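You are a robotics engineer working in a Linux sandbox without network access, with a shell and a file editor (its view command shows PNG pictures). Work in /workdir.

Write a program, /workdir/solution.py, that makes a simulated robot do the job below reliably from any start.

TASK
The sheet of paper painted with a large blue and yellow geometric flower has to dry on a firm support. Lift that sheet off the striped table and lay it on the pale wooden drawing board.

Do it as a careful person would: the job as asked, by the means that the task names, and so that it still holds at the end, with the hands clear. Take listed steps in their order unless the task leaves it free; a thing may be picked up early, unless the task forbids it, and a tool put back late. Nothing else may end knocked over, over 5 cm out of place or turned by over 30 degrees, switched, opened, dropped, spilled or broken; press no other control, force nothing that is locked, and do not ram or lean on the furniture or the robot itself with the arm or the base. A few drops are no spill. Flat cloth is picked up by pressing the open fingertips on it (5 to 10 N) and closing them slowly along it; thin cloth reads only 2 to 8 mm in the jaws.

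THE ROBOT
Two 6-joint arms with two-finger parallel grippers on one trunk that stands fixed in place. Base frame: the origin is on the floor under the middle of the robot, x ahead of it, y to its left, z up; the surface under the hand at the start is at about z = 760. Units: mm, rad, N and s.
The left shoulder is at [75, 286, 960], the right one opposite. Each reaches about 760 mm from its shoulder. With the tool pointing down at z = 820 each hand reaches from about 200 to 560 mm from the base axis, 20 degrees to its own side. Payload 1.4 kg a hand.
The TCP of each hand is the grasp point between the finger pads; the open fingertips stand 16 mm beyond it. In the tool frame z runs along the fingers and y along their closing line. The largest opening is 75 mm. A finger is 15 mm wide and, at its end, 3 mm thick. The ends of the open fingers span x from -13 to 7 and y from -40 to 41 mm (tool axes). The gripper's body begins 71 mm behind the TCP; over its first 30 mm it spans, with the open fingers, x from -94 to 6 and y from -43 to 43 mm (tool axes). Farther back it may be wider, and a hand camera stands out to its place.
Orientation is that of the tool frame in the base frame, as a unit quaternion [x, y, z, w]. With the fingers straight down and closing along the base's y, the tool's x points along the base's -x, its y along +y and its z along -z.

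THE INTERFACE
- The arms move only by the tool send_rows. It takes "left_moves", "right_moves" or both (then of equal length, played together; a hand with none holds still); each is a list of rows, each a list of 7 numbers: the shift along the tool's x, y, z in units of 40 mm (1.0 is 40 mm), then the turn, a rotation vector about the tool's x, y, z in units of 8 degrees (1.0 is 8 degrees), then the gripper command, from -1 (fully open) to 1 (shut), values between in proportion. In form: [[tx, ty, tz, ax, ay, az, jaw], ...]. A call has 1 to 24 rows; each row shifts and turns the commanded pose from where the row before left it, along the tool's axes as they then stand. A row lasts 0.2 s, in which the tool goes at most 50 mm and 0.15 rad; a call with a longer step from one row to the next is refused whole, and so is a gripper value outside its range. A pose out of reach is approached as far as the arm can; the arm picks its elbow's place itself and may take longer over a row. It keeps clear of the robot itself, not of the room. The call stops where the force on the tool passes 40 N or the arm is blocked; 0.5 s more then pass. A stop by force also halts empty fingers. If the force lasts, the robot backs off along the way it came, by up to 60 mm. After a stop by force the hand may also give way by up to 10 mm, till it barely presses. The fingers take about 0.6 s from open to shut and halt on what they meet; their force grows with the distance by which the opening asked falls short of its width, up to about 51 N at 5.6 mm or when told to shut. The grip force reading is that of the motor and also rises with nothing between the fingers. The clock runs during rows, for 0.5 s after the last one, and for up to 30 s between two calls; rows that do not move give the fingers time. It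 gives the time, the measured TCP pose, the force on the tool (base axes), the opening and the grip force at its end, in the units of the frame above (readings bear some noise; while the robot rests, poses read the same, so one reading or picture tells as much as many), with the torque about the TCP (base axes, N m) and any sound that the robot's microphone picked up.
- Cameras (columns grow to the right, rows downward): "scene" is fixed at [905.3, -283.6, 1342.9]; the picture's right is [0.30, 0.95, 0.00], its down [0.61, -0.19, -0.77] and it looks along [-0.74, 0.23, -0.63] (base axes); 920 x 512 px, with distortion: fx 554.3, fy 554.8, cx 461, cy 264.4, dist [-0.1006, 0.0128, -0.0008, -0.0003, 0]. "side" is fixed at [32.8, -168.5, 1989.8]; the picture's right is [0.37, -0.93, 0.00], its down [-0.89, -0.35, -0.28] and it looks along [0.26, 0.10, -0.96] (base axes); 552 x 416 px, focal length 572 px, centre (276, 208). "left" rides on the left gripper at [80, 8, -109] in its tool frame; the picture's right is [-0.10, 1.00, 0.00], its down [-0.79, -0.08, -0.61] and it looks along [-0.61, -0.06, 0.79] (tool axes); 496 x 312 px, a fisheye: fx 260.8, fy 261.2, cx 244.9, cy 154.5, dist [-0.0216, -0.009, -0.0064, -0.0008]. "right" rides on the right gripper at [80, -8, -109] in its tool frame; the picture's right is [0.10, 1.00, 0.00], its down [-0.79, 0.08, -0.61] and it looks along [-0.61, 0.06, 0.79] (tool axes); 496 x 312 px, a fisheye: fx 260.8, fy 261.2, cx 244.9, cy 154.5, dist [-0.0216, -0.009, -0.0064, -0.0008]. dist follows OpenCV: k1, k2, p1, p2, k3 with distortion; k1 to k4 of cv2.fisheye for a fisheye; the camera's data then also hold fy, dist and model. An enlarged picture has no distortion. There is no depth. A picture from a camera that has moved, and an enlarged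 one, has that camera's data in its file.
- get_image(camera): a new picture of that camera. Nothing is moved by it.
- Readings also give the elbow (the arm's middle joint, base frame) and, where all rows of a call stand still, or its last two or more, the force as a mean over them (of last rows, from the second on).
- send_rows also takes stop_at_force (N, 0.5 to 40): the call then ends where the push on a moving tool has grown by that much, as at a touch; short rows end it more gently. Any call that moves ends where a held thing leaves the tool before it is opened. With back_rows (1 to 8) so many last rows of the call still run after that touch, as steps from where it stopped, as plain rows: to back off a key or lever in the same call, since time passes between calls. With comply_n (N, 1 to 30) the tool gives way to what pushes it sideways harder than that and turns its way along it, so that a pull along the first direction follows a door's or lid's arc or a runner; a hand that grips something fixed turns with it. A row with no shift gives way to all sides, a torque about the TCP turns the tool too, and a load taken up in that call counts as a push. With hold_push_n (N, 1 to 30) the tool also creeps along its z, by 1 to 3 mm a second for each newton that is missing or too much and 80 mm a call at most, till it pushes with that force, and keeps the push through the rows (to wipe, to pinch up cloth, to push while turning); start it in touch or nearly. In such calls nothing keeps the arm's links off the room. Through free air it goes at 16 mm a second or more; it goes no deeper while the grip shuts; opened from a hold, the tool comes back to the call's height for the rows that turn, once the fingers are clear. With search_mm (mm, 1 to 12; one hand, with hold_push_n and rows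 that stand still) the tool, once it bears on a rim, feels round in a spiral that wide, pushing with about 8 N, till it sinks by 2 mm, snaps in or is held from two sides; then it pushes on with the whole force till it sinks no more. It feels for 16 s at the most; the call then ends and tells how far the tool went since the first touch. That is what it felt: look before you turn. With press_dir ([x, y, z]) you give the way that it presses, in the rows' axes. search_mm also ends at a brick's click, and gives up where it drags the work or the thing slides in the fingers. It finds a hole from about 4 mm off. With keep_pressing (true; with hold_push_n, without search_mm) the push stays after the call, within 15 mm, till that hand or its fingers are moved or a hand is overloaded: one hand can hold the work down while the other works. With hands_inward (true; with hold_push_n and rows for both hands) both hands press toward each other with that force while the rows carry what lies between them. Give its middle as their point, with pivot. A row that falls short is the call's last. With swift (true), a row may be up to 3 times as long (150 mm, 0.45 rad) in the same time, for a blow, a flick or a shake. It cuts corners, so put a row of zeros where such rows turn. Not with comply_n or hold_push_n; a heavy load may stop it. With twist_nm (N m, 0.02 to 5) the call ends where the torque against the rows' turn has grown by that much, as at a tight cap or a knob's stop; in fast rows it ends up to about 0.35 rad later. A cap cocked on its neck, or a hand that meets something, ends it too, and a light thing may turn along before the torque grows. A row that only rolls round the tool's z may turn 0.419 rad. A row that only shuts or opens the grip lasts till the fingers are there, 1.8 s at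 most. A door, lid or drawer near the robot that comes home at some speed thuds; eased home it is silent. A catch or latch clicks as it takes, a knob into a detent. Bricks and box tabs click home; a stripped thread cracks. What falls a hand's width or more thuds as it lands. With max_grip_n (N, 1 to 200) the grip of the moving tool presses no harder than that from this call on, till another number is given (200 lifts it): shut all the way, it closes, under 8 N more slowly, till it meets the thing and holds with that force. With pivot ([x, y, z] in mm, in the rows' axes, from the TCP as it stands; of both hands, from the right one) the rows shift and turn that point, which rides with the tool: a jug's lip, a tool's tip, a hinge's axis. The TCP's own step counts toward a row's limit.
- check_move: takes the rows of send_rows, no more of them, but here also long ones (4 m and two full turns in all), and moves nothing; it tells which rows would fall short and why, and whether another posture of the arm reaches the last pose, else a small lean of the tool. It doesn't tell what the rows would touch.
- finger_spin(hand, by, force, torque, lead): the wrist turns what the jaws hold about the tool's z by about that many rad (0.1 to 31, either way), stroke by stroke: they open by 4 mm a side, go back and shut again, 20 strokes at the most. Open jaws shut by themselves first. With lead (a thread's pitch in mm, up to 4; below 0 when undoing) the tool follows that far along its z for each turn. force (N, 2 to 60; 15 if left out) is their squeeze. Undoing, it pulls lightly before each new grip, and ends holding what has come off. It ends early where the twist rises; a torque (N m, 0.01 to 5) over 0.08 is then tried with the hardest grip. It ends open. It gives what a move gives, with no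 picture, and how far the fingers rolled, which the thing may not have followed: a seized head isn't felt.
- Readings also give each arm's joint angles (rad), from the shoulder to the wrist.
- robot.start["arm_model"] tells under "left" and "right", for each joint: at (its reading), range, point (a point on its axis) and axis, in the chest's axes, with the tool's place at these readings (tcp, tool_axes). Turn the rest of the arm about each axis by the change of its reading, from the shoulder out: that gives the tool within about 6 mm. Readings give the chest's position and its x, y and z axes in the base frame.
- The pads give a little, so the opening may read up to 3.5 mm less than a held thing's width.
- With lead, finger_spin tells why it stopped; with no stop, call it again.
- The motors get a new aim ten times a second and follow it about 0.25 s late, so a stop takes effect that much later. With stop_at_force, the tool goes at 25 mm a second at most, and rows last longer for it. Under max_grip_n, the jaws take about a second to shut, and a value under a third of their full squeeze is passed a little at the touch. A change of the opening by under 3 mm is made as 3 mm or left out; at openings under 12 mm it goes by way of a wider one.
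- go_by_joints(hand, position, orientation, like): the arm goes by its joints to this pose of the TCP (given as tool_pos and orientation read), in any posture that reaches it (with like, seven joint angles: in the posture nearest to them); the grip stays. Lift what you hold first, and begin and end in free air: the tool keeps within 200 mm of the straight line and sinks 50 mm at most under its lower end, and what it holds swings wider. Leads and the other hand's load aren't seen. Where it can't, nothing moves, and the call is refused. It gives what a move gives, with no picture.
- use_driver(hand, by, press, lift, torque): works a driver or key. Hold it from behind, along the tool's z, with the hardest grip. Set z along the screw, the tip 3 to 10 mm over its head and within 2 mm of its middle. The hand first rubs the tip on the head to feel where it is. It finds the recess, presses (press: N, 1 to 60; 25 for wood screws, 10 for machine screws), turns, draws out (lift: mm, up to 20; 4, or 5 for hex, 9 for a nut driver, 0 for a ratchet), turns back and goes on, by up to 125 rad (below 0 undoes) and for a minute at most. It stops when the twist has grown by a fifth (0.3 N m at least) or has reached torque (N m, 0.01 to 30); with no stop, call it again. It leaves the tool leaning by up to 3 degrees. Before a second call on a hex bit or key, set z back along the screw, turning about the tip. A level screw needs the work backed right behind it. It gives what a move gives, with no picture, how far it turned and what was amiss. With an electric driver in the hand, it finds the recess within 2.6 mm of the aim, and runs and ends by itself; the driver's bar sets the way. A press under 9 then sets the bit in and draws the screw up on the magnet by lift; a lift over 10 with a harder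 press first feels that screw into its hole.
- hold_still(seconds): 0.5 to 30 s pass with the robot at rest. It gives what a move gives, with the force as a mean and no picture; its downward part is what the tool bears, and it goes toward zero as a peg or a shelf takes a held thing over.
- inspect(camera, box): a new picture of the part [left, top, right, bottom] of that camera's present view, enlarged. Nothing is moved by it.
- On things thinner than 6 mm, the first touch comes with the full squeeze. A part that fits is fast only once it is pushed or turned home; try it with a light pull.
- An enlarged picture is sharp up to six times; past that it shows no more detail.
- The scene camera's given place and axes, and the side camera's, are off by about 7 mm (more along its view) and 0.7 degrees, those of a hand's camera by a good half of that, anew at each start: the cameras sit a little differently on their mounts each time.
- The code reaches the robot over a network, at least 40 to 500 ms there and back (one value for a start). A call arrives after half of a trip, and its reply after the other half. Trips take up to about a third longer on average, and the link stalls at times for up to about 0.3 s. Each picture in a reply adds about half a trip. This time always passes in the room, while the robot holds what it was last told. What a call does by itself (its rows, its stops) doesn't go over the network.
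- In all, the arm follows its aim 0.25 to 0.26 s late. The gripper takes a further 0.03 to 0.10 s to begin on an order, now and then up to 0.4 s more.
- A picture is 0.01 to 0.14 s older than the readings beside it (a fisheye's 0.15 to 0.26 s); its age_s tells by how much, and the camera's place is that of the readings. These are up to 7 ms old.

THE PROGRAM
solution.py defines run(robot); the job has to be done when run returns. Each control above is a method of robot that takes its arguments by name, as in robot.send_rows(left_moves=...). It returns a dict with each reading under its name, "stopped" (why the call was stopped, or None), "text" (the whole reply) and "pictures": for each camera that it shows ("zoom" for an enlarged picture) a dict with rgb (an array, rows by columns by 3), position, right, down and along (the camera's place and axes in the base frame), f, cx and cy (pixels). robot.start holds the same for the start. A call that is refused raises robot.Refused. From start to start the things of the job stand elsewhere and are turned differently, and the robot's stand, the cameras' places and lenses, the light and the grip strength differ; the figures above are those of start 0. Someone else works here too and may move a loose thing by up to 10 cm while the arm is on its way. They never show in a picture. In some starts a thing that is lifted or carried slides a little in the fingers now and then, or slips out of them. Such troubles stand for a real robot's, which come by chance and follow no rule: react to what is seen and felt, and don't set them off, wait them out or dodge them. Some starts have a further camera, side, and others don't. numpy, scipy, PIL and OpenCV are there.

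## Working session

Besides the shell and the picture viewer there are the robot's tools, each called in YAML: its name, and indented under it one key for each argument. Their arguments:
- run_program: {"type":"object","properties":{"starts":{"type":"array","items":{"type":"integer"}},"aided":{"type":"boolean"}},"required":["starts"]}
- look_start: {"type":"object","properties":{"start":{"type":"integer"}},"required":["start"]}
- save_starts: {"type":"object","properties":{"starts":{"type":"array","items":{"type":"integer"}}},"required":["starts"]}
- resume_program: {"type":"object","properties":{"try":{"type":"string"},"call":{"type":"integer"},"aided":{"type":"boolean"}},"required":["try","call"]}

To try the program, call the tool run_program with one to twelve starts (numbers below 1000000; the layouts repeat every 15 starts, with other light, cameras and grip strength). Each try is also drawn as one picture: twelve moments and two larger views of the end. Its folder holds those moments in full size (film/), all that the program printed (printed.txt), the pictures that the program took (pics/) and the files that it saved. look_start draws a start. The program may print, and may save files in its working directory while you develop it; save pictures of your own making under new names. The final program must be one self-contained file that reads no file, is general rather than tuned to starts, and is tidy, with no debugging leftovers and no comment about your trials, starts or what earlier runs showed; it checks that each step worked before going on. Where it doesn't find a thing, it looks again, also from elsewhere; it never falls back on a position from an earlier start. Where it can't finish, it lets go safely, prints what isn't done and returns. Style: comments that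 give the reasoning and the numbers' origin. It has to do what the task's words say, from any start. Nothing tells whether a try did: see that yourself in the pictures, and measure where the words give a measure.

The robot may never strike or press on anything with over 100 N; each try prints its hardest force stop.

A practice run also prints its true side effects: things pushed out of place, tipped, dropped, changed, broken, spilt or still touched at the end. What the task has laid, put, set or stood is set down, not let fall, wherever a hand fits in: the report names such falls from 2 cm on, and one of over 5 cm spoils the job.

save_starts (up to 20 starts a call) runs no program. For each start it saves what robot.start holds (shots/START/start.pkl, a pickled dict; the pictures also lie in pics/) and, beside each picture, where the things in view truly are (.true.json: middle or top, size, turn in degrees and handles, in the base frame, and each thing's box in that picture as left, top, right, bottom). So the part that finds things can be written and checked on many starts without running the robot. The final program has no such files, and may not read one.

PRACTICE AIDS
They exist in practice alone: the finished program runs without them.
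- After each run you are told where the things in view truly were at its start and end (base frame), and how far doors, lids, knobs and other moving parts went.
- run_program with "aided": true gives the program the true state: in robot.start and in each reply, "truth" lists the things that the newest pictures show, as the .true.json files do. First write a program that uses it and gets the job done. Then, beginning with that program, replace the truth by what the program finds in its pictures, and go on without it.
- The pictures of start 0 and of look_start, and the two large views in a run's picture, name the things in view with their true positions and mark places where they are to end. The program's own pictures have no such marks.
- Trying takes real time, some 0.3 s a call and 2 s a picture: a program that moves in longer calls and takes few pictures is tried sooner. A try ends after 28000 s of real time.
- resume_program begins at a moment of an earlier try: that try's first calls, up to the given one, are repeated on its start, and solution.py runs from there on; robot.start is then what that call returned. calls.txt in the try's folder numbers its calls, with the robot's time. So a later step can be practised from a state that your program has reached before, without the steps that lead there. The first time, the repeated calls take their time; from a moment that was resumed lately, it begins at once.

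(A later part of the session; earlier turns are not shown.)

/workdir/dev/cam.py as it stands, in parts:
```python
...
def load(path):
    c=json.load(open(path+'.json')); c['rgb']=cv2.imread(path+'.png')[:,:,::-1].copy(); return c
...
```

```bash
cd /workdir; cat dev/lib1.py; cat dev/lib2.py; cat dev/e11.py; cat dev/t2.py; cat dev/mkres.py; cat dev/mont.py
```

```text
import numpy as np, cv2, pickle, json
from scipy.spatial.transform import Rotation as Rot
from scipy.optimize import least_squares
np.set_printoptions(suppress=True,linewidth=200)
DOWN=np.diag([-1.,1.,-1.]); UP=np.array([0,0,1.])
def unit(v): return v/np.linalg.norm(v)
def rv(v): return Rot.from_rotvec(np.asarray(v,float)).as_matrix()
def vr(R): return Rot.from_matrix(R).as_rotvec()
def tool_R(yaw=0,pitch=0,roll=0,bank=0):
    return rv([0,0,np.radians(yaw)])@rv([np.radians(bank),0,0])@rv([0,-np.radians(pitch),0])@DOWN@rv([0,0,np.radians(roll)])
STIFF=np.array([80,80,80,10,10,10.])
class Kin:
    def __init__(s,start,side):
        m=start['arm_model'][side]; rng=np.array(m['range']); f=s.free=rng[:,1]>rng[:,0]
        s.c=np.array(start['chest position']);A=np.array(start['chest axes']).T
        s.at=np.array(m['at'])[f];s.rng=rng[f];s.pt=s.c+np.array(m['point'])[f]@A.T;s.ax=np.array([unit(a) for a in np.array(m['axis'])[f]@A.T])
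        s.tcp=s.c+A@m['tcp'];s.R=Rot.from_matrix(A@np.array(m['tool_axes']).T).as_matrix()
    def fk(s,q):
        M=np.eye(3);t=np.zeros(3);P=[];X=[]
        for p,a,d in zip(s.pt,s.ax,q-s.at):
            P.append(M@p+t);X.append(M@a);T=rv(a*d);t=t+M@(p-T@p);M=M@T
        p=M@s.tcp+t;X=np.array(X)
        return p,M@s.R,np.vstack([np.cross(X,p-np.array(P)).T,X.T])
    def ik(s,p,R,q0=None):
        q=np.array(s.at if q0 is None else q0,float);W=np.array([1,1,1,200,200,200.])
        for i in range(60):
            a,B,J=s.fk(q);e=np.r_[p-a,vr(R@B.T)]*W;J=J*W[:,None]
            if np.linalg.norm(e)<.02:break
            d=np.linalg.solve(J.T@J+25*np.eye(6),J.T@e);q=np.clip(q+d/max(1,np.abs(d).max()/.3),s.rng[:,0],s.rng[:,1])
        return q,np.linalg.norm(e)
LOG=[];HANDS=[]
class Hand:
    def __init__(s,robot,side):
        HANDS.append(s);s.robot=robot;s.side=side;s.r=robot.start;s.p,s.R=s.pose();s.jaw=-1.;s.K=Kin(START or robot.start,side)
    def pose(s):
        return np.array(s.r[s.side+'_tool_pos'],float),Rot.from_quat(s.r[s.side+'_orientation']).as_matrix()
    def q(s): return np.array(s.r[s.side+'_joint angles'])[s.K.free]
    def rows(s,p,R,jaw,step,turn,n=None):
        w=vr(s.R.T@R)
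        n=max(n or 1,int(np.ceil(max(np.linalg.norm(p-s.p)/step,np.linalg.norm(w)/turn))))
        out=[];Ri=s.R
        for i in range(n):
            out.append([*(Ri.T@(p-s.p)/n/40),*(w/n/np.radians(8)),s.jaw+(jaw-s.jaw)*(i+1)/n]);Ri=Ri@rv(w/n)
        return [[float(x) for x in r] for r in out]
    def go(s,p=None,R=None,jaw=None,step=35,turn=.12,n=None,tag='',**k):
        p=s.p if p is None else np.array(p,float);R=s.R if R is None else R;jaw=s.jaw if jaw is None else jaw
        rows=s.rows(p,R,jaw,step,turn,n)
        for i in range(0,len(rows),24):
            s.r=s.robot.send_rows(**{s.side+'_moves':rows[i:i+24]},**k)
            short=[v for a,v in s.r.items() if 'out of reach' in a]
            if short: print('SHORT',short); s.show(); raise RuntimeError('short')
            if s.r['stopped']: break
        s.p,s.R,s.jaw=p,R,jaw
        for h in HANDS:
            h.r=s.r
            if s.r['stopped'] and 'now the measured' in s.r['stopped']: h.p,h.R=h.pose()
        s.show(tag);return s.r
    def check(s,p,R):
        r=s.robot.check_move(**{s.side+'_moves':s.rows(np.array(p,float),R,s.jaw,1e9,1e9)}); return r['text']
    def joints(s,p,R):
        s.r=s.robot.go_by_joints(hand=s.side,position=[float(x) for x in p],orientation=[float(x) for x in Rot.from_matrix(R).as_quat()]); s.p,s.R=np.array(p,float),R; s.show('J')
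    def show(s,t=''):
        p,R=s.pose(); qc,_=s.K.ik(s.p,s.R,s.q())
        LOG.append((s.side,s.p,s.R,{k:v for k,v in s.r.items() if k!='pictures'},s.jaw))
        print(t,'t',s.r['clock'],'cmd',s.p.round(1),'meas',p,'dq',((s.q()-qc)*1000).round(0),'F',s.r[s.side+'_ft_force'],'T',s.r[s.side+'_ft_torque'],'w',s.r[s.side+'_grip_width'],s.r[s.side+'_gripper_force'],s.r['stopped'] or '')
    def servo(s,p,R=None,k=3,tol=1.5):
        R=s.R if R is None else R
        s.go(p,R)
        for i in range(k):
            a,B=s.pose();e=p-a
            if np.linalg.norm(e)<tol: break
            s.go(s.p+e,rv(vr(R@B.T))@s.R)
    def loaded(s,p,R,F,tip=(7,0,16)):
        q,_=s.K.ik(p,R,s.q());J=s.K.fk(q)[2]
        tau=J.T@np.r_[F,np.cross(R@np.array(tip,float),F)]/1000
        return s.K.fk(q+tau/STIFF)[:2]
START=None
def jaw_of(w): return 1-2*w/75
def truth(r,name):
    for t in r.get('truth') or []:
        if t['name']==name: return t
def pic(robot,t,cam='right'):
    r=robot.get_image(camera=cam); P=truth(r,'flower painting'); print('##',t,P and (P['centre'],P['own_corners'],P['top_z'],P['lies_open'])); return P
def frame(P):
    C=np.array(P['own_corners']); C[:,2]=760
    u=unit(C[0]-C[1]); n=np.array([u[1],-u[0],0]); return C,u,n,np.degrees(np.arctan2(n[1],n[0]))
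FRIC=np.array([6,12,10,10,8,6])/1000
def drive(H,p,R,F=None,tip=(7,0,16),**k):
    q=H.q(); q0,_=H.K.ik(*H.pose(),q); qt,_=H.K.ik(p,R,q); qc=qt+FRIC*np.clip((qt-q0)/.004,-1,1)
    if F is not None:
        J=H.K.fk(qt)[2]; qc=qc+J.T@np.r_[F,np.cross(R@np.array(tip,float),F)]/1000/STIFF
    return H.go(*H.K.fk(qc)[:2],**k)
def touch(H,step=3,maxn=12):
    for i in range(maxn):
        z=H.pose()[0][2]; H.go(H.p-[0,0,step],n=1,tag='touch')
        if i>0 and z-H.pose()[0][2]<.4*step: break
    return H.pose()
def axes(c): 
    A=np.array([c['right'],c['down'],c['along']],float); u,_,v=np.linalg.svd(A); return u@v
def project(c,P):
    P=np.asarray(P,float); q=(P-np.array(c['position']))@axes(c).T
    x,y,z=q[...,0],q[...,1],q[...,2]
    d=c.get('dist'); m=c.get('model')
    if m=='fisheye':
        r=np.hypot(x,y)+1e-9; t=np.arctan2(r,z); t2=t*t
        s=t*(1+t2*(d[0]+t2*(d[1]+t2*(d[2]+t2*d[3]))))/r; u,v=x*s,y*s; ok=t<1.15
    else:
        ok=z>1; z=np.maximum(z,1); u,v=x/z,y/z
        if d is not None:
            r2=u*u+v*v; ok&=r2<1.5; k=1+r2*(d[0]+r2*(d[1]+r2*d[4]))
            u,v=u*k+2*d[2]*u*v+d[3]*(r2+2*u*u),v*k+d[2]*(r2+2*v*v)+2*d[3]*u*v
    return np.stack([np.where(ok,c['cx']+c['f']*u,-1e4),np.where(ok,c['cy']+c.get('fy',c['f'])*v,-1e4)],-1)
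def rays(c,px):
    px=np.asarray(px,float).reshape(-1,1,2); K=np.array([[c['f'],0,c['cx']],[0,c.get('fy',c['f']),c['cy']],[0,0,1]])
    d=c.get('dist')
    if c.get('model')=='fisheye': n=cv2.fisheye.undistortPoints(px,K,np.array(d,float))
    else: n=cv2.undistortPoints(px,K,None if d is None else np.array(d,float))
    n=n.reshape(-1,2); v=np.c_[n,np.ones(len(n))]@axes(c); return v/np.linalg.norm(v,axis=1)[:,None]
def onplane(c,px,z):
    v=rays(c,px); p=np.array(c['position']); return p+v*((z-p[2])/v[:,2])[:,None]
def top(c,x0,x1,y0,y1,res=1.,z=761):
    X,Y=np.meshgrid(np.arange(x0,x1,res),np.arange(y0,y1,res),indexing='ij')
    uv=project(c,np.stack([X,Y,0*X+z],-1)).astype(np.float32)
    return cv2.remap(c['rgb'],uv[...,0],uv[...,1],cv2.INTER_CUBIC)
def moved(c,d):
    c=dict(c); A=axes(c)@Rot.from_rotvec(d[3:]).as_matrix().T
    c['position']=np.array(c['position'])+d[:3]; c['right'],c['down'],c['along']=A; return c
def feats(c,box,z=762):
    t=top(c,*box,.5,z); g=cv2.cvtColor(t,cv2.COLOR_RGB2GRAY)
    g=cv2.normalize(g,None,0,255,cv2.NORM_MINMAX)
    k,d=cv2.SIFT_create(contrastThreshold=.02).detectAndCompute(g,None)
    p=np.array([x.pt for x in k]); return np.c_[box[0]+p[:,1]/2,box[2]+p[:,0]/2,np.full(len(p),z)],d,np.array([x.angle for x in k])
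def register(ref,c,box):
    P,d,a=ref; Q,e,b=feats(c,box)
    D=np.linalg.norm(d[None]-e[:,None],axis=2)
    D[np.abs((a[None]-b[:,None]+180)%360-180)>20]=1e9
    j=D.argmin(1); s=np.sort(D,1); ok=s[:,0]<.85*s[:,1]
    A,B=P[j[ok]],Q[ok]
    H,m=cv2.findHomography(A[:,:2],B[:,:2],cv2.RANSAC,1.2); m=m.ravel()>0
    uv=project(c,B[m])
    r=least_squares(lambda x:(project(moved(c,x),A[m])-uv).ravel(),np.zeros(6),loss='soft_l1',f_scale=.5,x_scale=[1,1,1,.005,.005,.005])
    return r.x,m.sum(),np.sqrt(np.mean(r.fun**2))
CAMP=np.array([80,-8,-109.])
CAMA=np.array([[.10,1,0],[-.79,.08,-.61],[-.61,.06,.79]])
def toolpose(c,start,side='right'):
    c0=start['pictures'][side]; R0=Rot.from_quat(start[side+'_orientation']).as_matrix(); p0=np.array(start[side+'_tool_pos'])
    M=axes(c0)@R0; t=R0.T@(np.array(c0['position'])-p0)
    R=axes(c).T@M; return np.array(c['position'])-R@t,R
class Truer:
    def __init__(s,robot):
        s.robot=robot; s.box=(420,700,-190,50)
        P,d,a=feats(robot.inspect(camera='scene',box=[170,300,400,500])['pictures']['zoom'],s.box,761); s.ref=(P+[-5,5,0],d,a)
    def pose(s,H):
        c=s.robot.get_image(camera=H.side)['pictures'][H.side]
        x,n,e=register(s.ref,c,s.box); p,R=toolpose(moved(c,x),s.robot.start,H.side); return p,R
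def run(robot):
    A=Hand(robot,'right'); B=Hand(robot,'left'); TR=Truer(robot)
    C,u,n,yaw=frame(truth(robot.start,'flower painting'))
    w=50; T=np.array([2,-w/2-2,16.]); M=np.array([0,-3.3,0])
    hd=yaw+45; d=np.array([np.cos(np.radians(hd)),np.sin(np.radians(hd)),0]); l=np.cross(d,UP)
    e=C[1]
    pitch=20
    RA=tool_R(hd,pitch,90); at=lambda g,R:g-R@T
    drive(A,at(e-d*7+[0,0,70],RA),RA,jaw=jaw_of(w))
    drive(A,at(e-d*7+[0,0,30],RA),RA)
    p,R=TR.pose(A); p=p+R@M; pm,Rm=A.pose(); print('true tip',p+R@T,'read',pm+Rm@T,np.degrees(vr(R@Rm.T)))
    off=(pm+Rm@T)-(p+R@T); Roff=Rm@R.T
    TB=np.array([1,-10,16.])
    gB=C[1]+d*135; RB=tool_R(-30,45,90); pB=gB-RB@TB
    drive(B,pB+[0,0,80],RB,jaw=jaw_of(16)); drive(B,pB+[0,0,20],RB)
    drive(B,pB+[0,0,3],RB,np.array([0,0,-4.]),TB,n=6,tag='B')
    def look(t): 
        P=truth(robot.inspect(camera='right',box=[135,80,245,170]),'flower painting'); print('##',t,P and (P['own_corners'],P['top_z'])); return P
    RA=Roff@RA
    drive(A,at(e-d*8+off+[0,0,7],RA),RA,n=6)
    p,R=touch(A); P=look('touch')
    a,b=TR.pose(A); goal=a+b@(T+M)+d*1.5; print('goal',goal)
    pB,RB=B.pose(); sh=np.zeros(3)
    for i in range(6):
        g=goal-P['own_corners'][1]; g[2]=0; print('gap',g@d,'lat',g@l)
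        if abs(g@d)<1.2: break
        sh=sh+(l*(g@l)*.8+d*max(g@d,-4))*(.6 if i==0 else 1)
        drive(B,pB+sh,RB,np.array([0,0,-4.])+unit(g)*1.2,TB,n=3,tag='B'); P=look(i)
    sh=sh-d*2; drive(B,pB+sh,RB,np.array([0,0,-4.])-d*1.2,TB,n=3,tag='B'); P=look('pre')
    p,R=A.pose(); tip=p+R@T
    for dp in (12,24,34):
        R2=rv(np.cross(d,UP)*np.radians(dp))@R
        drive(A,tip-R2@T,R2,-UP*2.5,T,n=6,tag='A %d'%dp); a,b=A.pose(); print('   tip moved',(a+b@T-tip)@d,(a+b@T-tip)@l,(a+b@T-tip)[2]); look(dp)
    for s in (4,8,14,20):
        drive(B,pB+sh-d*s,RB,np.array([0,0,-4.])-d*1.2,TB,n=3,tag='B s=%d'%s); P=look(s)
        if s==8 and P['top_z']<766: break
    pic(robot,'end')
    pickle.dump(LOG,open('log.pkl','wb'))
exec(open('src/a_head.py').read()+open('src/b_vision.py').read())
import pickle,json,glob,sys,time
np.set_printoptions(suppress=True,linewidth=200,precision=1)
for s in [int(a) for a in sys.argv[1:]]:
    S=pickle.load(open(f'shots/{s}/start.pkl','rb'))
    T={}
    for f in glob.glob(f'shots/{s}/pics/*.true.json'):
        j=json.load(open(f)); j=j if isinstance(j,list) else j.get('things',j)
        for t in j: T[t['name']]=t
    for cam,p in S['pictures'].items():
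        t0=time.time();v=View(p,cam in('left','right')); out=f'{s:3d} {cam:6s} tint {v.tint:.2f} '
        for f,name in ((find_board,'drawing board'),(find_sheet,'flower painting')):
            r=f(v); t=T[name]
            if r is None: out+='| none'+' '*67
            else: out+='| err %6.1f %6.1f yaw %6.1f doubt %4.0f %-14s tilt %-18s'%(*(r.middle[:2]-t['centre'][:2]),wrap(r.heading-(t.get('turn_deg',t.get('yaw_deg',3)) if name[0]=='d' else 3),180),r.doubt(),r.per_side,np.degrees(r.error[3:5]))
        print(out,'ring %.2f %.1fs'%(v.ring,time.time()-t0))
import sys,pickle,numpy as np
run,call=sys.argv[1],int(sys.argv[2]); st=run.split('start')[1]
L=pickle.load(open(f'runs/{run}/log.pkl','rb'))
t=[float(l.split()[1]) for l in open(f'runs/{run}/calls.txt') if int(l.split()[0])==call][0]
S=pickle.load(open(f'shots/{st}/start.pkl','rb'))
res={}
for e in L:
    if e[3]['clock']<=t+.06: res[e[0]]=(np.array(e[1]).tolist(),np.array(e[2]).tolist(),e[4] if len(e)>4 else 1-2*round(e[3][e[0]+'_grip_width'])/75)
print('START='+repr({k:S[k] for k in ('arm_model','chest position','chest axes')}))
print('RES='+repr(res))
print('''def resumed(robot):
    A=Hand(robot,'right'); B=Hand(robot,'left')
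    for h in (A,B):
        if h.side in RES: p,R,j=RES[h.side]; h.p,h.R,h.jaw=np.array(p),np.array(R),j; h.show('res')
    return A,B''')
import sys,glob,cv2,numpy as np,os
def mont(files,out,cols=3,w=660):
    ims=[]
    for f in files:
        im=cv2.imread(f); h=int(w*0.63)
        s=min(w/im.shape[1],h/im.shape[0]); im=cv2.resize(im,None,fx=s,fy=s,interpolation=cv2.INTER_CUBIC if s>1 else cv2.INTER_AREA)
        o=np.zeros((h,w,3),np.uint8); o[:im.shape[0],:im.shape[1]]=im[:h,:w]
        cv2.putText(o,os.path.basename(f)[:-4],(5,18),0,.6,(0,255,0),2); ims.append(o)
    while len(ims)%cols: ims.append(np.zeros_like(ims[0]))
    cv2.imwrite(out,np.vstack([np.hstack(ims[i:i+cols]) for i in range(0,len(ims),cols)]),[1,88])
if __name__=='__main__':
    run=sys.argv[1]; cols=int(sys.argv[2]) if len(sys.argv)>2 else 3; w=int(sys.argv[3]) if len(sys.argv)>3 else 560
    pat=sys.argv[4] if len(sys.argv)>4 else '*'
    fs=[f for f in sorted(glob.glob(f'{run}/pics/{pat}.png')) if not os.path.basename(f).startswith('000')]
    mont(fs,'dev/m.jpg',cols,w)
```

```bash
cd /workdir; ls shots/0/pics; python3 -c "
import json
j=json.load(open('shots/0/pics/'+sorted(__import__('os').listdir('shots/0/pics'))[2])); print(type(j), list(j)[:10]); print(json.dumps(j)[:2500])"; nproc; free -g
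```

```text
000_left.json
000_left.png
000_left.true.json
000_right.json
000_right.png
000_right.true.json
000_scene.json
000_scene.png
000_scene.true.json
000_side.json
000_side.png
000_side.true.json
<class 'dict'> ['time_s', 'things']
{"time_s": 0.0, "things": [{"name": "flower painting", "centre": [593.0, -120.0, 761.0], "corners": [[670.0, -200.0, 762.0], [664.0, -35.0, 762.0], [514.0, -38.0, 762.0], [525.0, -207.0, 763.0]], "top_z": 763.0, "own_corners": [[514.0, -38.0, 762.0], [525.0, -207.0, 763.0], [670.0, -200.0, 762.0], [664.0, -35.0, 762.0]], "lies_open": 0.0, "box": [173, 181, 231, 229]}, {"name": "drawing board", "centre": [267.0, -72.0, 763.0], "size": [360.0, 270.0, 6.0], "yaw": 88.0, "tilt": 0, "foot_top_z": [760.0, 766.0], "box": [33, -41, 300, 144]}, {"name": "paper towel", "centre": [520.0, -295.0, 760.0], "corners": [[599.0, -239.0, 761.0], [467.0, -214.0, 761.0], [440.0, -351.0, 760.0], [573.0, -377.0, 760.0]], "top_z": 761.0, "own_corners": [[467.0, -214.0, 761.0], [440.0, -351.0, 760.0], [573.0, -377.0, 760.0], [599.0, -239.0, 761.0]], "lies_open": 0.0, "box": [74, 160, 131, 192]}, {"name": "mixing flap", "centre": [540.0, -365.0, 772.0], "handles": [[489.0, -364.0, 774.0]], "moves": "turns", "axis": [0.0, -1.0, 0.0], "pivot": [593.0, -365.0, 775.0], "now": 180.0, "shut_open": [0.0, 180.0], "box": [60, 177, 117, 213]}, {"name": "bronze pan", "centre": [611.0, -275.0, 767.0], "size": [16.0, 18.0, 10.0], "yaw": -90.0, "tilt": 0, "foot_top_z": [763.0, 772.0]}, {"name": "copper pan", "centre": [611.0, -291.0, 767.0], "size": [16.0, 18.0, 10.0], "yaw": -90.0, "tilt": 0, "foot_top_z": [763.0, 772.0]}, {"name": "deep gold pan", "centre": [611.0, -307.0, 767.0], "size": [16.0, 18.0, 10.0], "yaw": -90.0, "tilt": 0, "foot_top_z": [763.0, 772.0]}, {"name":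 "pearl pink pan", "centre": [611.0, -323.0, 767.0], "size": [16.0, 18.0, 10.0], "yaw": -90.0, "tilt": 0, "foot_top_z": [763.0, 772.0]}, {"name": "pale gold pan", "centre": [611.0, -339.0, 767.0], "size": [16.0, 18.0, 10.0], "yaw": -90.0, "tilt": 0, "foot_top_z": [763.0, 772.0]}, {"name": "olive pan", "centre": [633.0, -275.0, 767.0], "size": [16.0, 18.0, 10.0], "yaw": -90.0, "tilt": 0, "foot_top_z": [763.0, 772.0]}, {"name": "sap green pan", "centre": [633.0, -291.0, 767.0], "size": [16.0, 18.0, 10.0], "yaw": -90.0, "tilt": 0, "foot_top_z": [763.0, 772.0]}, {"name": "bright gold pan", "centre": [611.0, -355.0, 767.0], "size": [16.0, 18.0, 10.0], "yaw": -90.0, "tilt": 0, "foot_top_z": [763.0, 772.0]}, {"name": "forest green pan", "centre": [633.0, -307.0, 767.0], "size": [16.0, 18.0, 10.0], "yaw": -90.0, "tilt": 0, "foot_top_z": [763.0, 772.0]}, {"name": "silver pan", "centre": [610.0, -371.0, 767.0], "size": [16.0, 18.0, 10.
2
               total        used        free      shared  buff/cache   available
Mem:               3           0           3           0           0           3
Swap:              0           0           0
```

View /workdir/runs/015_start7/film.png

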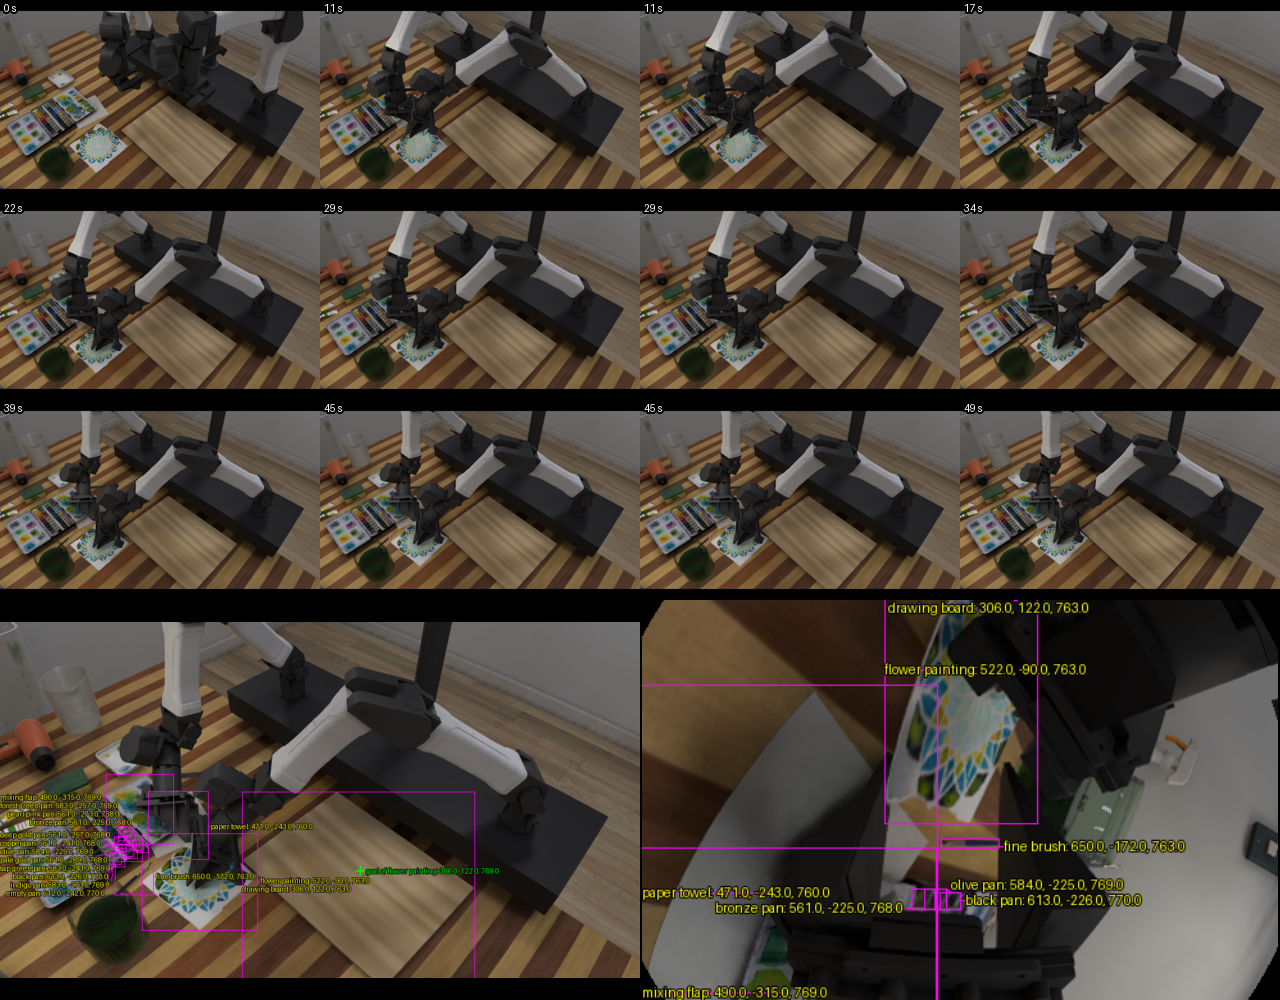

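```bash
cd /workdir; sed -i "s/t.get('turn_deg',t.get('yaw_deg',3))/t.get('yaw',3)/" dev/t2.py; python3 dev/t2.py 0 1 2 3 4 5 6 7 8 9 10 11 12 13 14 15 16 17 18 19 2>&1 | tail -80
```

```text
  0 scene  tint -0.65 | err    8.6   14.3 yaw   -0.4 doubt   13 [19  0 17 20]  tilt [-0.1 -0. ]       | err    7.2   18.1 yaw   -0.4 doubt   11 [ 6 20 19  9]  tilt [ 0.2 -0.3]        ring 0.88 0.4s
  0 right  tint -0.79 | err   18.3   11.9 yaw   -8.3 doubt   18 [18  0  9 20]  tilt [-0.6  0.5]       | err    4.1  -28.6 yaw   -9.4 doubt   24 [14 12 18  9]  tilt [-0.   1.4]        ring 0.86 0.4s
  0 left   tint -0.63 | err   15.8   11.2 yaw    0.8 doubt   21 [15  0 17 19]  tilt [-2.3 -3. ]       | none                                                                    ring 0.29 0.3s
  0 side   tint -0.60 | err   -3.6    3.2 yaw   -0.6 doubt   17 [11  0  5 14]  tilt [ 0.1 -0.1]       | err  -20.5    0.6 yaw   -1.2 doubt   17 [18 20 12  0]  tilt [-0.1  0.5]        ring 0.53 0.2s
  1 scene  tint -0.76 | err   12.8   -3.0 yaw    0.4 doubt   12 [20  7 16 20]  tilt [-0.  -0.2]       | err   17.8   -2.5 yaw   -0.2 doubt   11 [20 20 18 14]  tilt [-0.4 -0.7]        ring 0.98 0.3s
  1 right  tint -0.77 | err    9.7   -6.0 yaw   -1.1 doubt   19 [19  7 10 20]  tilt [-1.7 -1.7]       | err   -3.6   -4.6 yaw   -2.0 doubt   25 [18  8 17 14]  tilt [-0.3 -0.1]        ring 0.61 0.3s
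  1 left   tint -0.77 | err   -0.9    3.0 yaw   -1.9 doubt   20 [11  0 10 20]  tilt [ 0.1 -1.4]       | none                                                                    ring 0.51 0.3s
  1 side   tint -0.75 | err    3.6    2.3 yaw   -0.2 doubt   18 [ 0  3 14 12]  tilt [ 0. -0.]         | err   -0.6    1.7 yaw   -0.2 doubt   17 [17 20 15 14]  tilt [-0.1  0.1]        ring 0.93 0.2s
  2 scene  tint -0.87 | err   -2.3   -0.6 yaw   -0.5 doubt   13 [16  0 20 20]  tilt [0.1 0.1]         | err    0.8    3.7 yaw   -0.5 doubt   10 [ 9 20 19  9]  tilt [ 0.4 -0.5]        ring 0.98 0.3s
  2 right  tint -0.70 | err  -17.6    4.1 yaw    3.1 doubt   23 [16  0 15 19]  tilt [0.9 1.6]         | err   20.8   20.3 yaw  -86.8 doubt   28 [ 0 16 10 16]  tilt [1.7 0.1]          ring 0.73 0.3s
  2 left   tint -0.79 | err    4.8   -1.7 yaw   -0.5 doubt   22 [ 5  0 16 20]  tilt [-0.8 -2.6]       | none                                                                    ring 0.44 0.3s
  2 side   tint -0.77 | err    4.7   -7.9 yaw   -0.3 doubt   14 [16  0 20 18]  tilt [ 0.  -0.1]       | err   -7.7   -6.4 yaw   -0.6 doubt   13 [18 20 16 13]  tilt [0.1 0.5]          ring 0.73 0.2s
  3 scene  tint -0.78 | err    4.8   -3.8 yaw   -0.7 doubt   12 [20 16 17 20]  tilt [-0.5 -0.4]       | err   -2.1   -1.4 yaw   -0.6 doubt   12 [ 1 12 19  8]  tilt [-0.3 -0.2]        ring 0.86 0.3s
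  3 right  tint -0.67 | err    9.1   -3.9 yaw   -0.6 doubt   21 [18 13 14 18]  tilt [-1.1 -0.8]       | err    4.3   -6.4 yaw   -1.5 doubt   27 [12  0  7 13]  tilt [-1.5 -0.5]        ring 0.49 0.3s
  3 left   tint -0.78 | err    2.3   -2.5 yaw    0.1 doubt   16 [20  0 18 17]  tilt [ 0.5 -0.3]       | none                                                                    ring 0.49 0.2s
  3 side   tint -0.79 | err   -0.8   -1.1 yaw   -0.2 doubt   13 [ 9 17 20 15]  tilt [ 0.  -0.1]       | err  -10.3   -2.3 yaw   -1.0 doubt   13 [18 20 19 14]  tilt [-0.1  0.3]        ring 0.89 0.2s
  4 scene  tint -0.71 | err  -11.2  -16.0 yaw   -0.0 doubt   11 [20 20 20 20]  tilt [-0.1 -0.1]       | err  -12.2  -20.8 yaw   -0.5 doubt   13 [20 20 18 12]  tilt [-0.5 -0.1]        ring 0.94 0.3s
  4 right  tint -0.74 | err  -14.0    7.8 yaw   -0.3 doubt   24 [18 18 11  9]  tilt [-2.9  4.3]       | err  -15.8   17.9 yaw   -2.0 doubt   29 [16 13  7 20]  tilt [-1.7  5.2]        ring 0.74 0.3s
  4 left   tint -0.68 | err   -0.5   -6.6 yaw   -1.8 doubt   16 [16  0 18 14]  tilt [1.4 0.2]         | err  -84.8 -200.9 yaw   77.2 doubt   35 [15 20  5  2]  tilt [0.  3.5]          ring 0.42 0.3s
  4 side   tint -0.80 | err   -3.8    0.6 yaw   -0.0 doubt   13 [ 0 15 20  7]  tilt [-0.  0.]         | err  -16.7    0.7 yaw   -0.7 doubt   14 [18 20  8  6]  tilt [-0.2  0.6]        ring 0.78 0.2s
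  5 scene  tint -0.67 | err   -6.3  -10.8 yaw   -0.1 doubt   11 [15 18 17 20]  tilt [-0.2 -0.1]       | err   -5.0  -15.2 yaw   -0.7 doubt   11 [20 20 19 14]  tilt [-0.7 -0.4]        ring 0.96 0.3s
  5 right  tint -0.67 | err   -2.4    5.9 yaw    0.7 doubt   24 [ 3 20 19 10]  tilt [ 0.8 -0.7]       | err   -2.4   14.8 yaw   -0.8 doubt   25 [18 19 18 12]  tilt [ 1.5 -0. ]        ring 0.93 0.3s
  5 left   tint -0.73 | err    9.0   -8.7 yaw    0.8 doubt   19 [19 11 20 11]  tilt [-0.9  1.6]       | err  -34.4 -126.9 yaw  -13.2 doubt   33 [ 3 11  6  3]  tilt [6.1 0.2]          ring 0.50 0.3s
  5 side   tint -0.69 | err    7.4    5.3 yaw   -0.3 doubt   16 [20 12 20 16]  tilt [-0. -0.]         | err    8.5   13.7 yaw   -0.8 doubt   16 [20 15 11 14]  tilt [ 0.3 -0. ]        ring 0.87 0.2s
  6 scene  tint -0.70 | none                                                                   | err   -0.1   -8.5 yaw   -1.5 doubt   11 [20 20 18 12]  tilt [0.7 0.4]          ring 0.98 0.3s
  6 right  tint -0.70 | err   -1.8   -0.8 yaw   -0.1 doubt   25 [14 18  0 13]  tilt [2.3 0.8]         | err    1.2   12.6 yaw   -1.5 doubt   24 [12 20 19  7]  tilt [3.7 1.3]          ring 0.75 0.3s
  6 left   tint -0.78 | err   -2.5   -0.3 yaw    3.3 doubt   16 [15 12  0 14]  tilt [1.6 1.6]         | none                                                                    ring 0.49 0.2s
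  6 side   tint -0.73 | err    2.8    0.3 yaw    0.0 doubt   18 [10  7  0 20]  tilt [-0.1  0. ]       | err   -8.9    2.6 yaw   -0.6 doubt   17 [18 20 12 13]  tilt [0.  0.5]          ring 0.75 0.2s
  7 scene  tint -0.76 | err    2.0   -6.3 yaw    0.2 doubt   11 [18 15 20 19]  tilt [-0.   0.4]       | err    4.9  -10.7 yaw   -0.8 doubt   12 [20 20 17 14]  tilt [-0.4 -0.1]        ring 0.99 0.3s
  7 right  tint -0.81 | err   -8.5   -0.4 yaw    1.2 doubt   21 [11  0 14 17]  tilt [-2.4  0.6]       | err   -8.8    5.7 yaw    0.9 doubt   21 [17  0 14 14]  tilt [-2.8  0.7]        ring 0.89 0.3s
  7 left   tint -0.73 | err   -5.7   -0.3 yaw    2.9 doubt   20 [14  0 19 18]  tilt [ 2.2 -1. ]       | none                                                                    ring 0.22 0.2s
  7 side   tint -0.78 | err   -7.1  -10.5 yaw   -0.2 doubt   14 [10  0 20  8]  tilt [0.1 0.3]         | err  -23.7   -4.9 yaw   -1.4 doubt   13 [18 20 13  6]  tilt [0.4 1. ]          ring 0.81 0.2s
  8 scene  tint -0.69 | err   -0.5   -0.9 yaw    0.1 doubt   13 [20  0 18 20]  tilt [ 0.2 -0.3]       | err    0.9   -1.4 yaw   -0.8 doubt   11 [20 20 18 14]  tilt [ 0.1 -0.5]        ring 0.98 0.3s
  8 right  tint -0.74 | err   -8.2    1.5 yaw   -0.9 doubt   22 [14  0 16 14]  tilt [-3.4  0.7]       | err  -16.4    5.4 yaw   -3.1 doubt   26 [ 5 20 17 13]  tilt [-1.5  1.6]        ring 0.97 0.2s
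  8 left   tint -0.70 | err   -5.7   20.7 yaw   -4.8 doubt   22 [11  0 10 20]  tilt [-0.5 -0.2]       | err  -29.0  -17.6 yaw   -4.1 doubt   28 [ 6  8 18 14]  tilt [-2.7  0.7]        ring 0.53 0.2s
  8 side   tint -0.86 | err    1.2    4.6 yaw    0.2 doubt   14 [14  0  2 12]  tilt [-0.1  0. ]       | err  -11.8    5.7 yaw   -0.6 doubt   13 [20 20 17 13]  tilt [0.  0.7]          ring 0.96 0.2s
  9 scene  tint -0.78 | err   -2.8   -6.5 yaw   -0.7 doubt   11 [18 20 20 18]  tilt [-0.1  0.1]       | err   -1.7   -8.3 yaw   -1.0 doubt   12 [20 20 18 14]  tilt [-0.4 -0.2]        ring 1.00 0.2s
  9 right  tint -0.59 | err    4.0    8.7 yaw   -0.8 doubt   26 [ 7  2 12 20]  tilt [1.2 1.4]         | err   22.2   -8.4 yaw  -89.7 doubt   23 [ 0 15 10 18]  tilt [ 0.1 -0.4]        ring 0.61 0.3s
  9 left   tint -0.79 | err   -0.9   -8.1 yaw   -3.2 doubt   18 [17  5 19 16]  tilt [2.7 0.7]         | none                                                                    ring 0.40 0.2s
  9 side   tint -0.73 | err   -7.1    2.0 yaw   -0.5 doubt   14 [ 1 20 20 20]  tilt [-0.1 -0. ]       | err  -14.3    0.5 yaw   -1.7 doubt   13 [15 20 11  0]  tilt [-0.   0.2]        ring 0.86 0.2s
 10 scene  tint -0.68 | err    1.0    6.5 yaw   -1.1 doubt   15 [20 20  6 12]  tilt [0.5 0. ]         | err   -9.4   -2.5 yaw   -0.6 doubt   17 [20 20 18 13]  tilt [0.  0.6]          ring 0.90 0.2s
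 10 right  tint -0.73 | err   -4.0    2.3 yaw    0.1 doubt   25 [13 20  0 13]  tilt [1.1 1.8]         | err   -4.9   16.1 yaw   -0.8 doubt   24 [18 20 18 10]  tilt [2.4 3. ]          ring 0.98 0.2s
 10 left   tint -0.77 | err   -2.4  -15.8 yaw    3.2 doubt   20 [15  9  0 14]  tilt [1.9 0.6]         | err   10.8   11.0 yaw    2.6 doubt   29 [ 7 12 20 11]  tilt [3.5 0.7]          ring 0.67 0.3s
 10 side   tint -0.87 | err    3.1   -4.4 yaw   -0.7 doubt   15 [11  5  0 19]  tilt [0.  0.1]         | err  -19.7   -2.4 yaw   -1.4 doubt   14 [16 20 10  3]  tilt [0. 1.]            ring 0.79 0.3s
 11 scene  tint -0.69 | err   -7.3   14.9 yaw   -0.4 doubt   13 [ 6  1 20 20]  tilt [-0.   0.1]       | err   -6.1   23.3 yaw   -0.8 doubt   12 [16 20 20  8]  tilt [ 0.6 -0.3]        ring 0.96 0.3s
 11 right  tint -0.66 | err   36.4   14.9 yaw    5.5 doubt   22 [ 5  4  7 18]  tilt [ 1.1 -6.6]       | err   -3.5   10.8 yaw    1.3 doubt   26 [13  0 10 14]  tilt [ 2.2 -1.4]        ring 0.49 0.4s
 11 left   tint -0.72 | err   -4.2   -1.9 yaw   -2.4 doubt   19 [ 9  4 19 15]  tilt [-0.3 -0.8]       | none                                                                    ring 0.47 0.3s
 11 side   tint -0.72 | err   -7.6   -2.9 yaw   -0.0 doubt   17 [ 7 15 12 10]  tilt [-0. -0.]         | err  -12.2    1.3 yaw   -1.0 doubt   17 [18 20 17 14]  tilt [0.2 0.1]          ring 0.89 0.3s
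 12 scene  tint -0.66 | err   -5.4   -0.9 yaw   -1.1 doubt   12 [20 11 17 20]  tilt [ 0.  -0.1]       | err   -5.1   -7.5 yaw   -1.5 doubt   11 [17 20 18 14]  tilt [-0.3 -0.5]        ring 0.97 0.3s
 12 right  tint -0.73 | err   -5.1    1.9 yaw    0.3 doubt   22 [11  7 12 20]  tilt [-1.9  0.4]       | err   -2.6    5.3 yaw   -0.3 doubt   26 [13  0  8 12]  tilt [-2.1  0.2]        ring 0.58 0.3s
 12 left   tint -0.71 | err   -0.3    4.1 yaw    1.4 doubt   16 [15  3 17 17]  tilt [-0.3 -0.9]       | none                                                                    ring 0.43 0.4s
 12 side   tint -0.87 | err  -13.3    3.3 yaw   -0.5 doubt   17 [18  5 13 19]  tilt [0.3 0. ]         | err  -12.2    3.9 yaw   -0.7 doubt   17 [18 20 16 11]  tilt [ 0.3 -0.1]        ring 0.96 0.3s
 13 scene  tint -0.72 | err    0.6    2.1 yaw    0.1 doubt   12 [19  8 20 20]  tilt [-0.  0.]         | err    6.6   -0.8 yaw   -0.4 doubt   10 [19 19 19 14]  tilt [-0.4 -0.5]        ring 0.99 0.3s
 13 right  tint -0.70 | err   -5.1   -1.0 yaw    0.0 doubt   19 [17  0 14 18]  tilt [-1.1 -0.2]       | err   -5.3    1.4 yaw    0.2 doubt   22 [18  0 16 11]  tilt [-1.4 -0.1]        ring 0.76 0.3s
 13 left   tint -0.74 | err    5.6   -4.4 yaw    2.3 doubt   21 [11  0 20 18]  tilt [0.2 1.5]         | none                                                                    ring 0.47 0.3s
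 13 side   tint -0.73 | err   -2.3    0.3 yaw    0.6 doubt   13 [15  3 13  8]  tilt [-0. -0.]         | none                                                                    ring 0.67 0.4s
 14 scene  tint -0.73 | err    4.7   -2.3 yaw    0.8 doubt   11 [16 18 20 18]  tilt [ 0.2 -0.5]       | err    5.6   -2.1 yaw   -0.2 doubt   12 [20 20 18 13]  tilt [-0.  -0.6]        ring 1.00 0.4s
 14 right  tint -0.76 | err   -6.7    4.1 yaw    3.6 doubt   23 [20 13 16 18]  tilt [ 4.  -0.2]       | err    2.3   25.7 yaw    2.2 doubt   25 [17  8 17 12]  tilt [4.8 0.8]          ring 0.89 0.4s
 14 left   tint -0.76 | err    8.4   -2.7 yaw   -0.9 doubt   16 [18  0 18 15]  tilt [-0.5 -3.2]       | none                                                                    ring 0.39 0.2s
 14 side   tint -0.76 | err   -2.6    2.8 yaw   -0.1 doubt   13 [13 20 20 11]  tilt [ 0.  -0.2]       | err  -12.5    2.0 yaw   -2.1 doubt   14 [12 20 12  0]  tilt [0.  0.1]          ring 0.74 0.4s
 15 scene  tint -0.68 | err   -1.2   10.2 yaw   -0.7 doubt   13 [16  0 14  8]  tilt [-0.4  0.1]       | err   -1.2   17.4 yaw   -1.0 doubt   12 [18  8 16 12]  tilt [0.1 0.3]          ring 0.89 0.4s
 15 right  tint -0.65 | err   18.0    9.2 yaw   -8.8 doubt   18 [15  0  8 17]  tilt [-0.2  1.3]       | none                                                                    ring 0.39 0.2s
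 15 left   tint -0.73 | err   14.2    9.4 yaw    0.7 doubt   18 [11  0 17 20]  tilt [-2.  -3.1]       | none                                                                    ring 0.28 0.2s
 15 side   tint -0.68 | err   -1.9    9.5 yaw   -0.6 doubt   14 [11  0 14 12]  tilt [ 0.  -0.1]       | err   -7.3   14.1 yaw   -0.5 doubt   13 [18 20 18 13]  tilt [0.1 0.2]          ring 0.79 0.2s
 16 scene  tint -0.78 | err    0.3   -0.5 yaw   -0.8 doubt   13 [11  1 16 20]  tilt [-0.1 -0.1]       | err   -8.0   -5.4 yaw   -0.7 doubt   14 [19 20 17 11]  tilt [-0.6  0.7]        ring 0.99 0.3s
 16 right  tint -0.74 | err    6.7    0.5 yaw   -1.3 doubt   18 [19  7  9 20]  tilt [-0.6 -1.5]       | err   -0.5    4.1 yaw   -3.0 doubt   25 [18 16 15 11]  tilt [ 0.7 -0.4]        ring 0.82 0.3s
 16 left   tint -0.72 | err    0.5    3.8 yaw   -2.0 doubt   19 [15  0 13 20]  tilt [ 0.6 -2. ]       | err  -24.2 -269.3 yaw   84.8 doubt   38 [ 1 15 13  5]  tilt [ 1.9 -4.1]        ring 0.52 0.3s
 16 side   tint -0.77 | err   -8.9    0.5 yaw   -0.2 doubt   14 [ 0  5 16 10]  tilt [0. 0.]           | err  -18.9    1.7 yaw   -0.4 doubt   13 [18 20 19 14]  tilt [-0.   0.5]        ring 0.79 0.3s
 17 scene  tint -0.66 | err  -11.1   -4.8 yaw   -0.4 doubt   13 [11  0 20 19]  tilt [-0.6  0.1]       | err  -12.9    3.2 yaw   -0.9 doubt   12 [20 20 17 11]  tilt [-0.1  0.4]        ring 0.99 0.3s
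 17 right  tint -0.76 | err  -22.1    9.1 yaw    2.3 doubt   20 [16  0 14 19]  tilt [1.1 3. ]         | err  -11.4   31.7 yaw    1.8 doubt   24 [17 12 18 12]  tilt [1.7 3.1]          ring 0.95 0.3s
 17 left   tint -0.74 | err    6.9    0.4 yaw   -0.5 doubt   19 [ 6  0 19 20]  tilt [ 0.2 -2.7]       | none                                                                    ring 0.50 0.3s
 17 side   tint -0.74 | err    0.6    4.1 yaw   -0.2 doubt   14 [12  0 20 13]  tilt [-0. -0.]         | err   -8.3    7.1 yaw   -0.7 doubt   13 [18 20 19  5]  tilt [0.  0.4]          ring 0.77 0.2s
 18 scene  tint -0.73 | err   -0.8    7.6 yaw   -0.2 doubt   11 [18 16 19 20]  tilt [-0.3 -0.2]       | err    1.4    4.4 yaw   -1.0 doubt   11 [20 20 17 13]  tilt [-0.6 -0.5]        ring 0.97 0.3s
 18 right  tint -0.74 | err    2.6   -0.5 yaw   -0.4 doubt   18 [17 14 15  9]  tilt [-1.5 -1.3]       | err   -3.3    9.8 yaw   -2.9 doubt   27 [10 20 18  9]  tilt [0.6 0.2]          ring 0.83 0.3s
 18 left   tint -0.64 | err   -3.8    1.5 yaw    0.6 doubt   16 [15  8 20 15]  tilt [0.4 0.4]         | none                                                                    ring 0.35 0.2s
 18 side   tint -0.78 | err   -1.2   -2.9 yaw    0.0 doubt   13 [ 5 15 15 10]  tilt [0.  0.1]         | none                                                                    ring 0.71 0.2s
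 19 scene  tint -0.71 | err   -4.3    0.5 yaw   -0.5 doubt   12 [20 20 13 20]  tilt [ 0.1 -0.1]       | err   -9.4   -6.9 yaw   -0.5 doubt   14 [18 20 16 11]  tilt [-0.2  0.3]        ring 0.85 0.2s
 19 right  tint -0.71 | err   -3.0    4.8 yaw   -0.3 doubt   24 [ 8 15 15 15]  tilt [-2.5  3.7]       | err  -14.9   18.0 yaw   -2.2 doubt   26 [12 20 19 12]  tilt [-0.3  5.7]        ring 0.82 0.3s
 19 left   tint -0.72 | err    6.6    3.4 yaw   -1.8 doubt   16 [18  0 20 12]  tilt [ 1.9 -0.3]       | err  -83.9 -188.4 yaw   77.0 doubt   34 [15 20  7  3]  tilt [-0.2  3.7]        ring 0.43 0.3s
 19 side   tint -0.72 | err   -0.8   -1.8 yaw   -0.1 doubt   16 [12 20 20  9]  tilt [-0.2  0.1]       | err  -17.7 -267.6 yaw   88.0 doubt   18 [ 1 15 15  7]  tilt [0.1 0.1]          ring 0.64 0.3s
```

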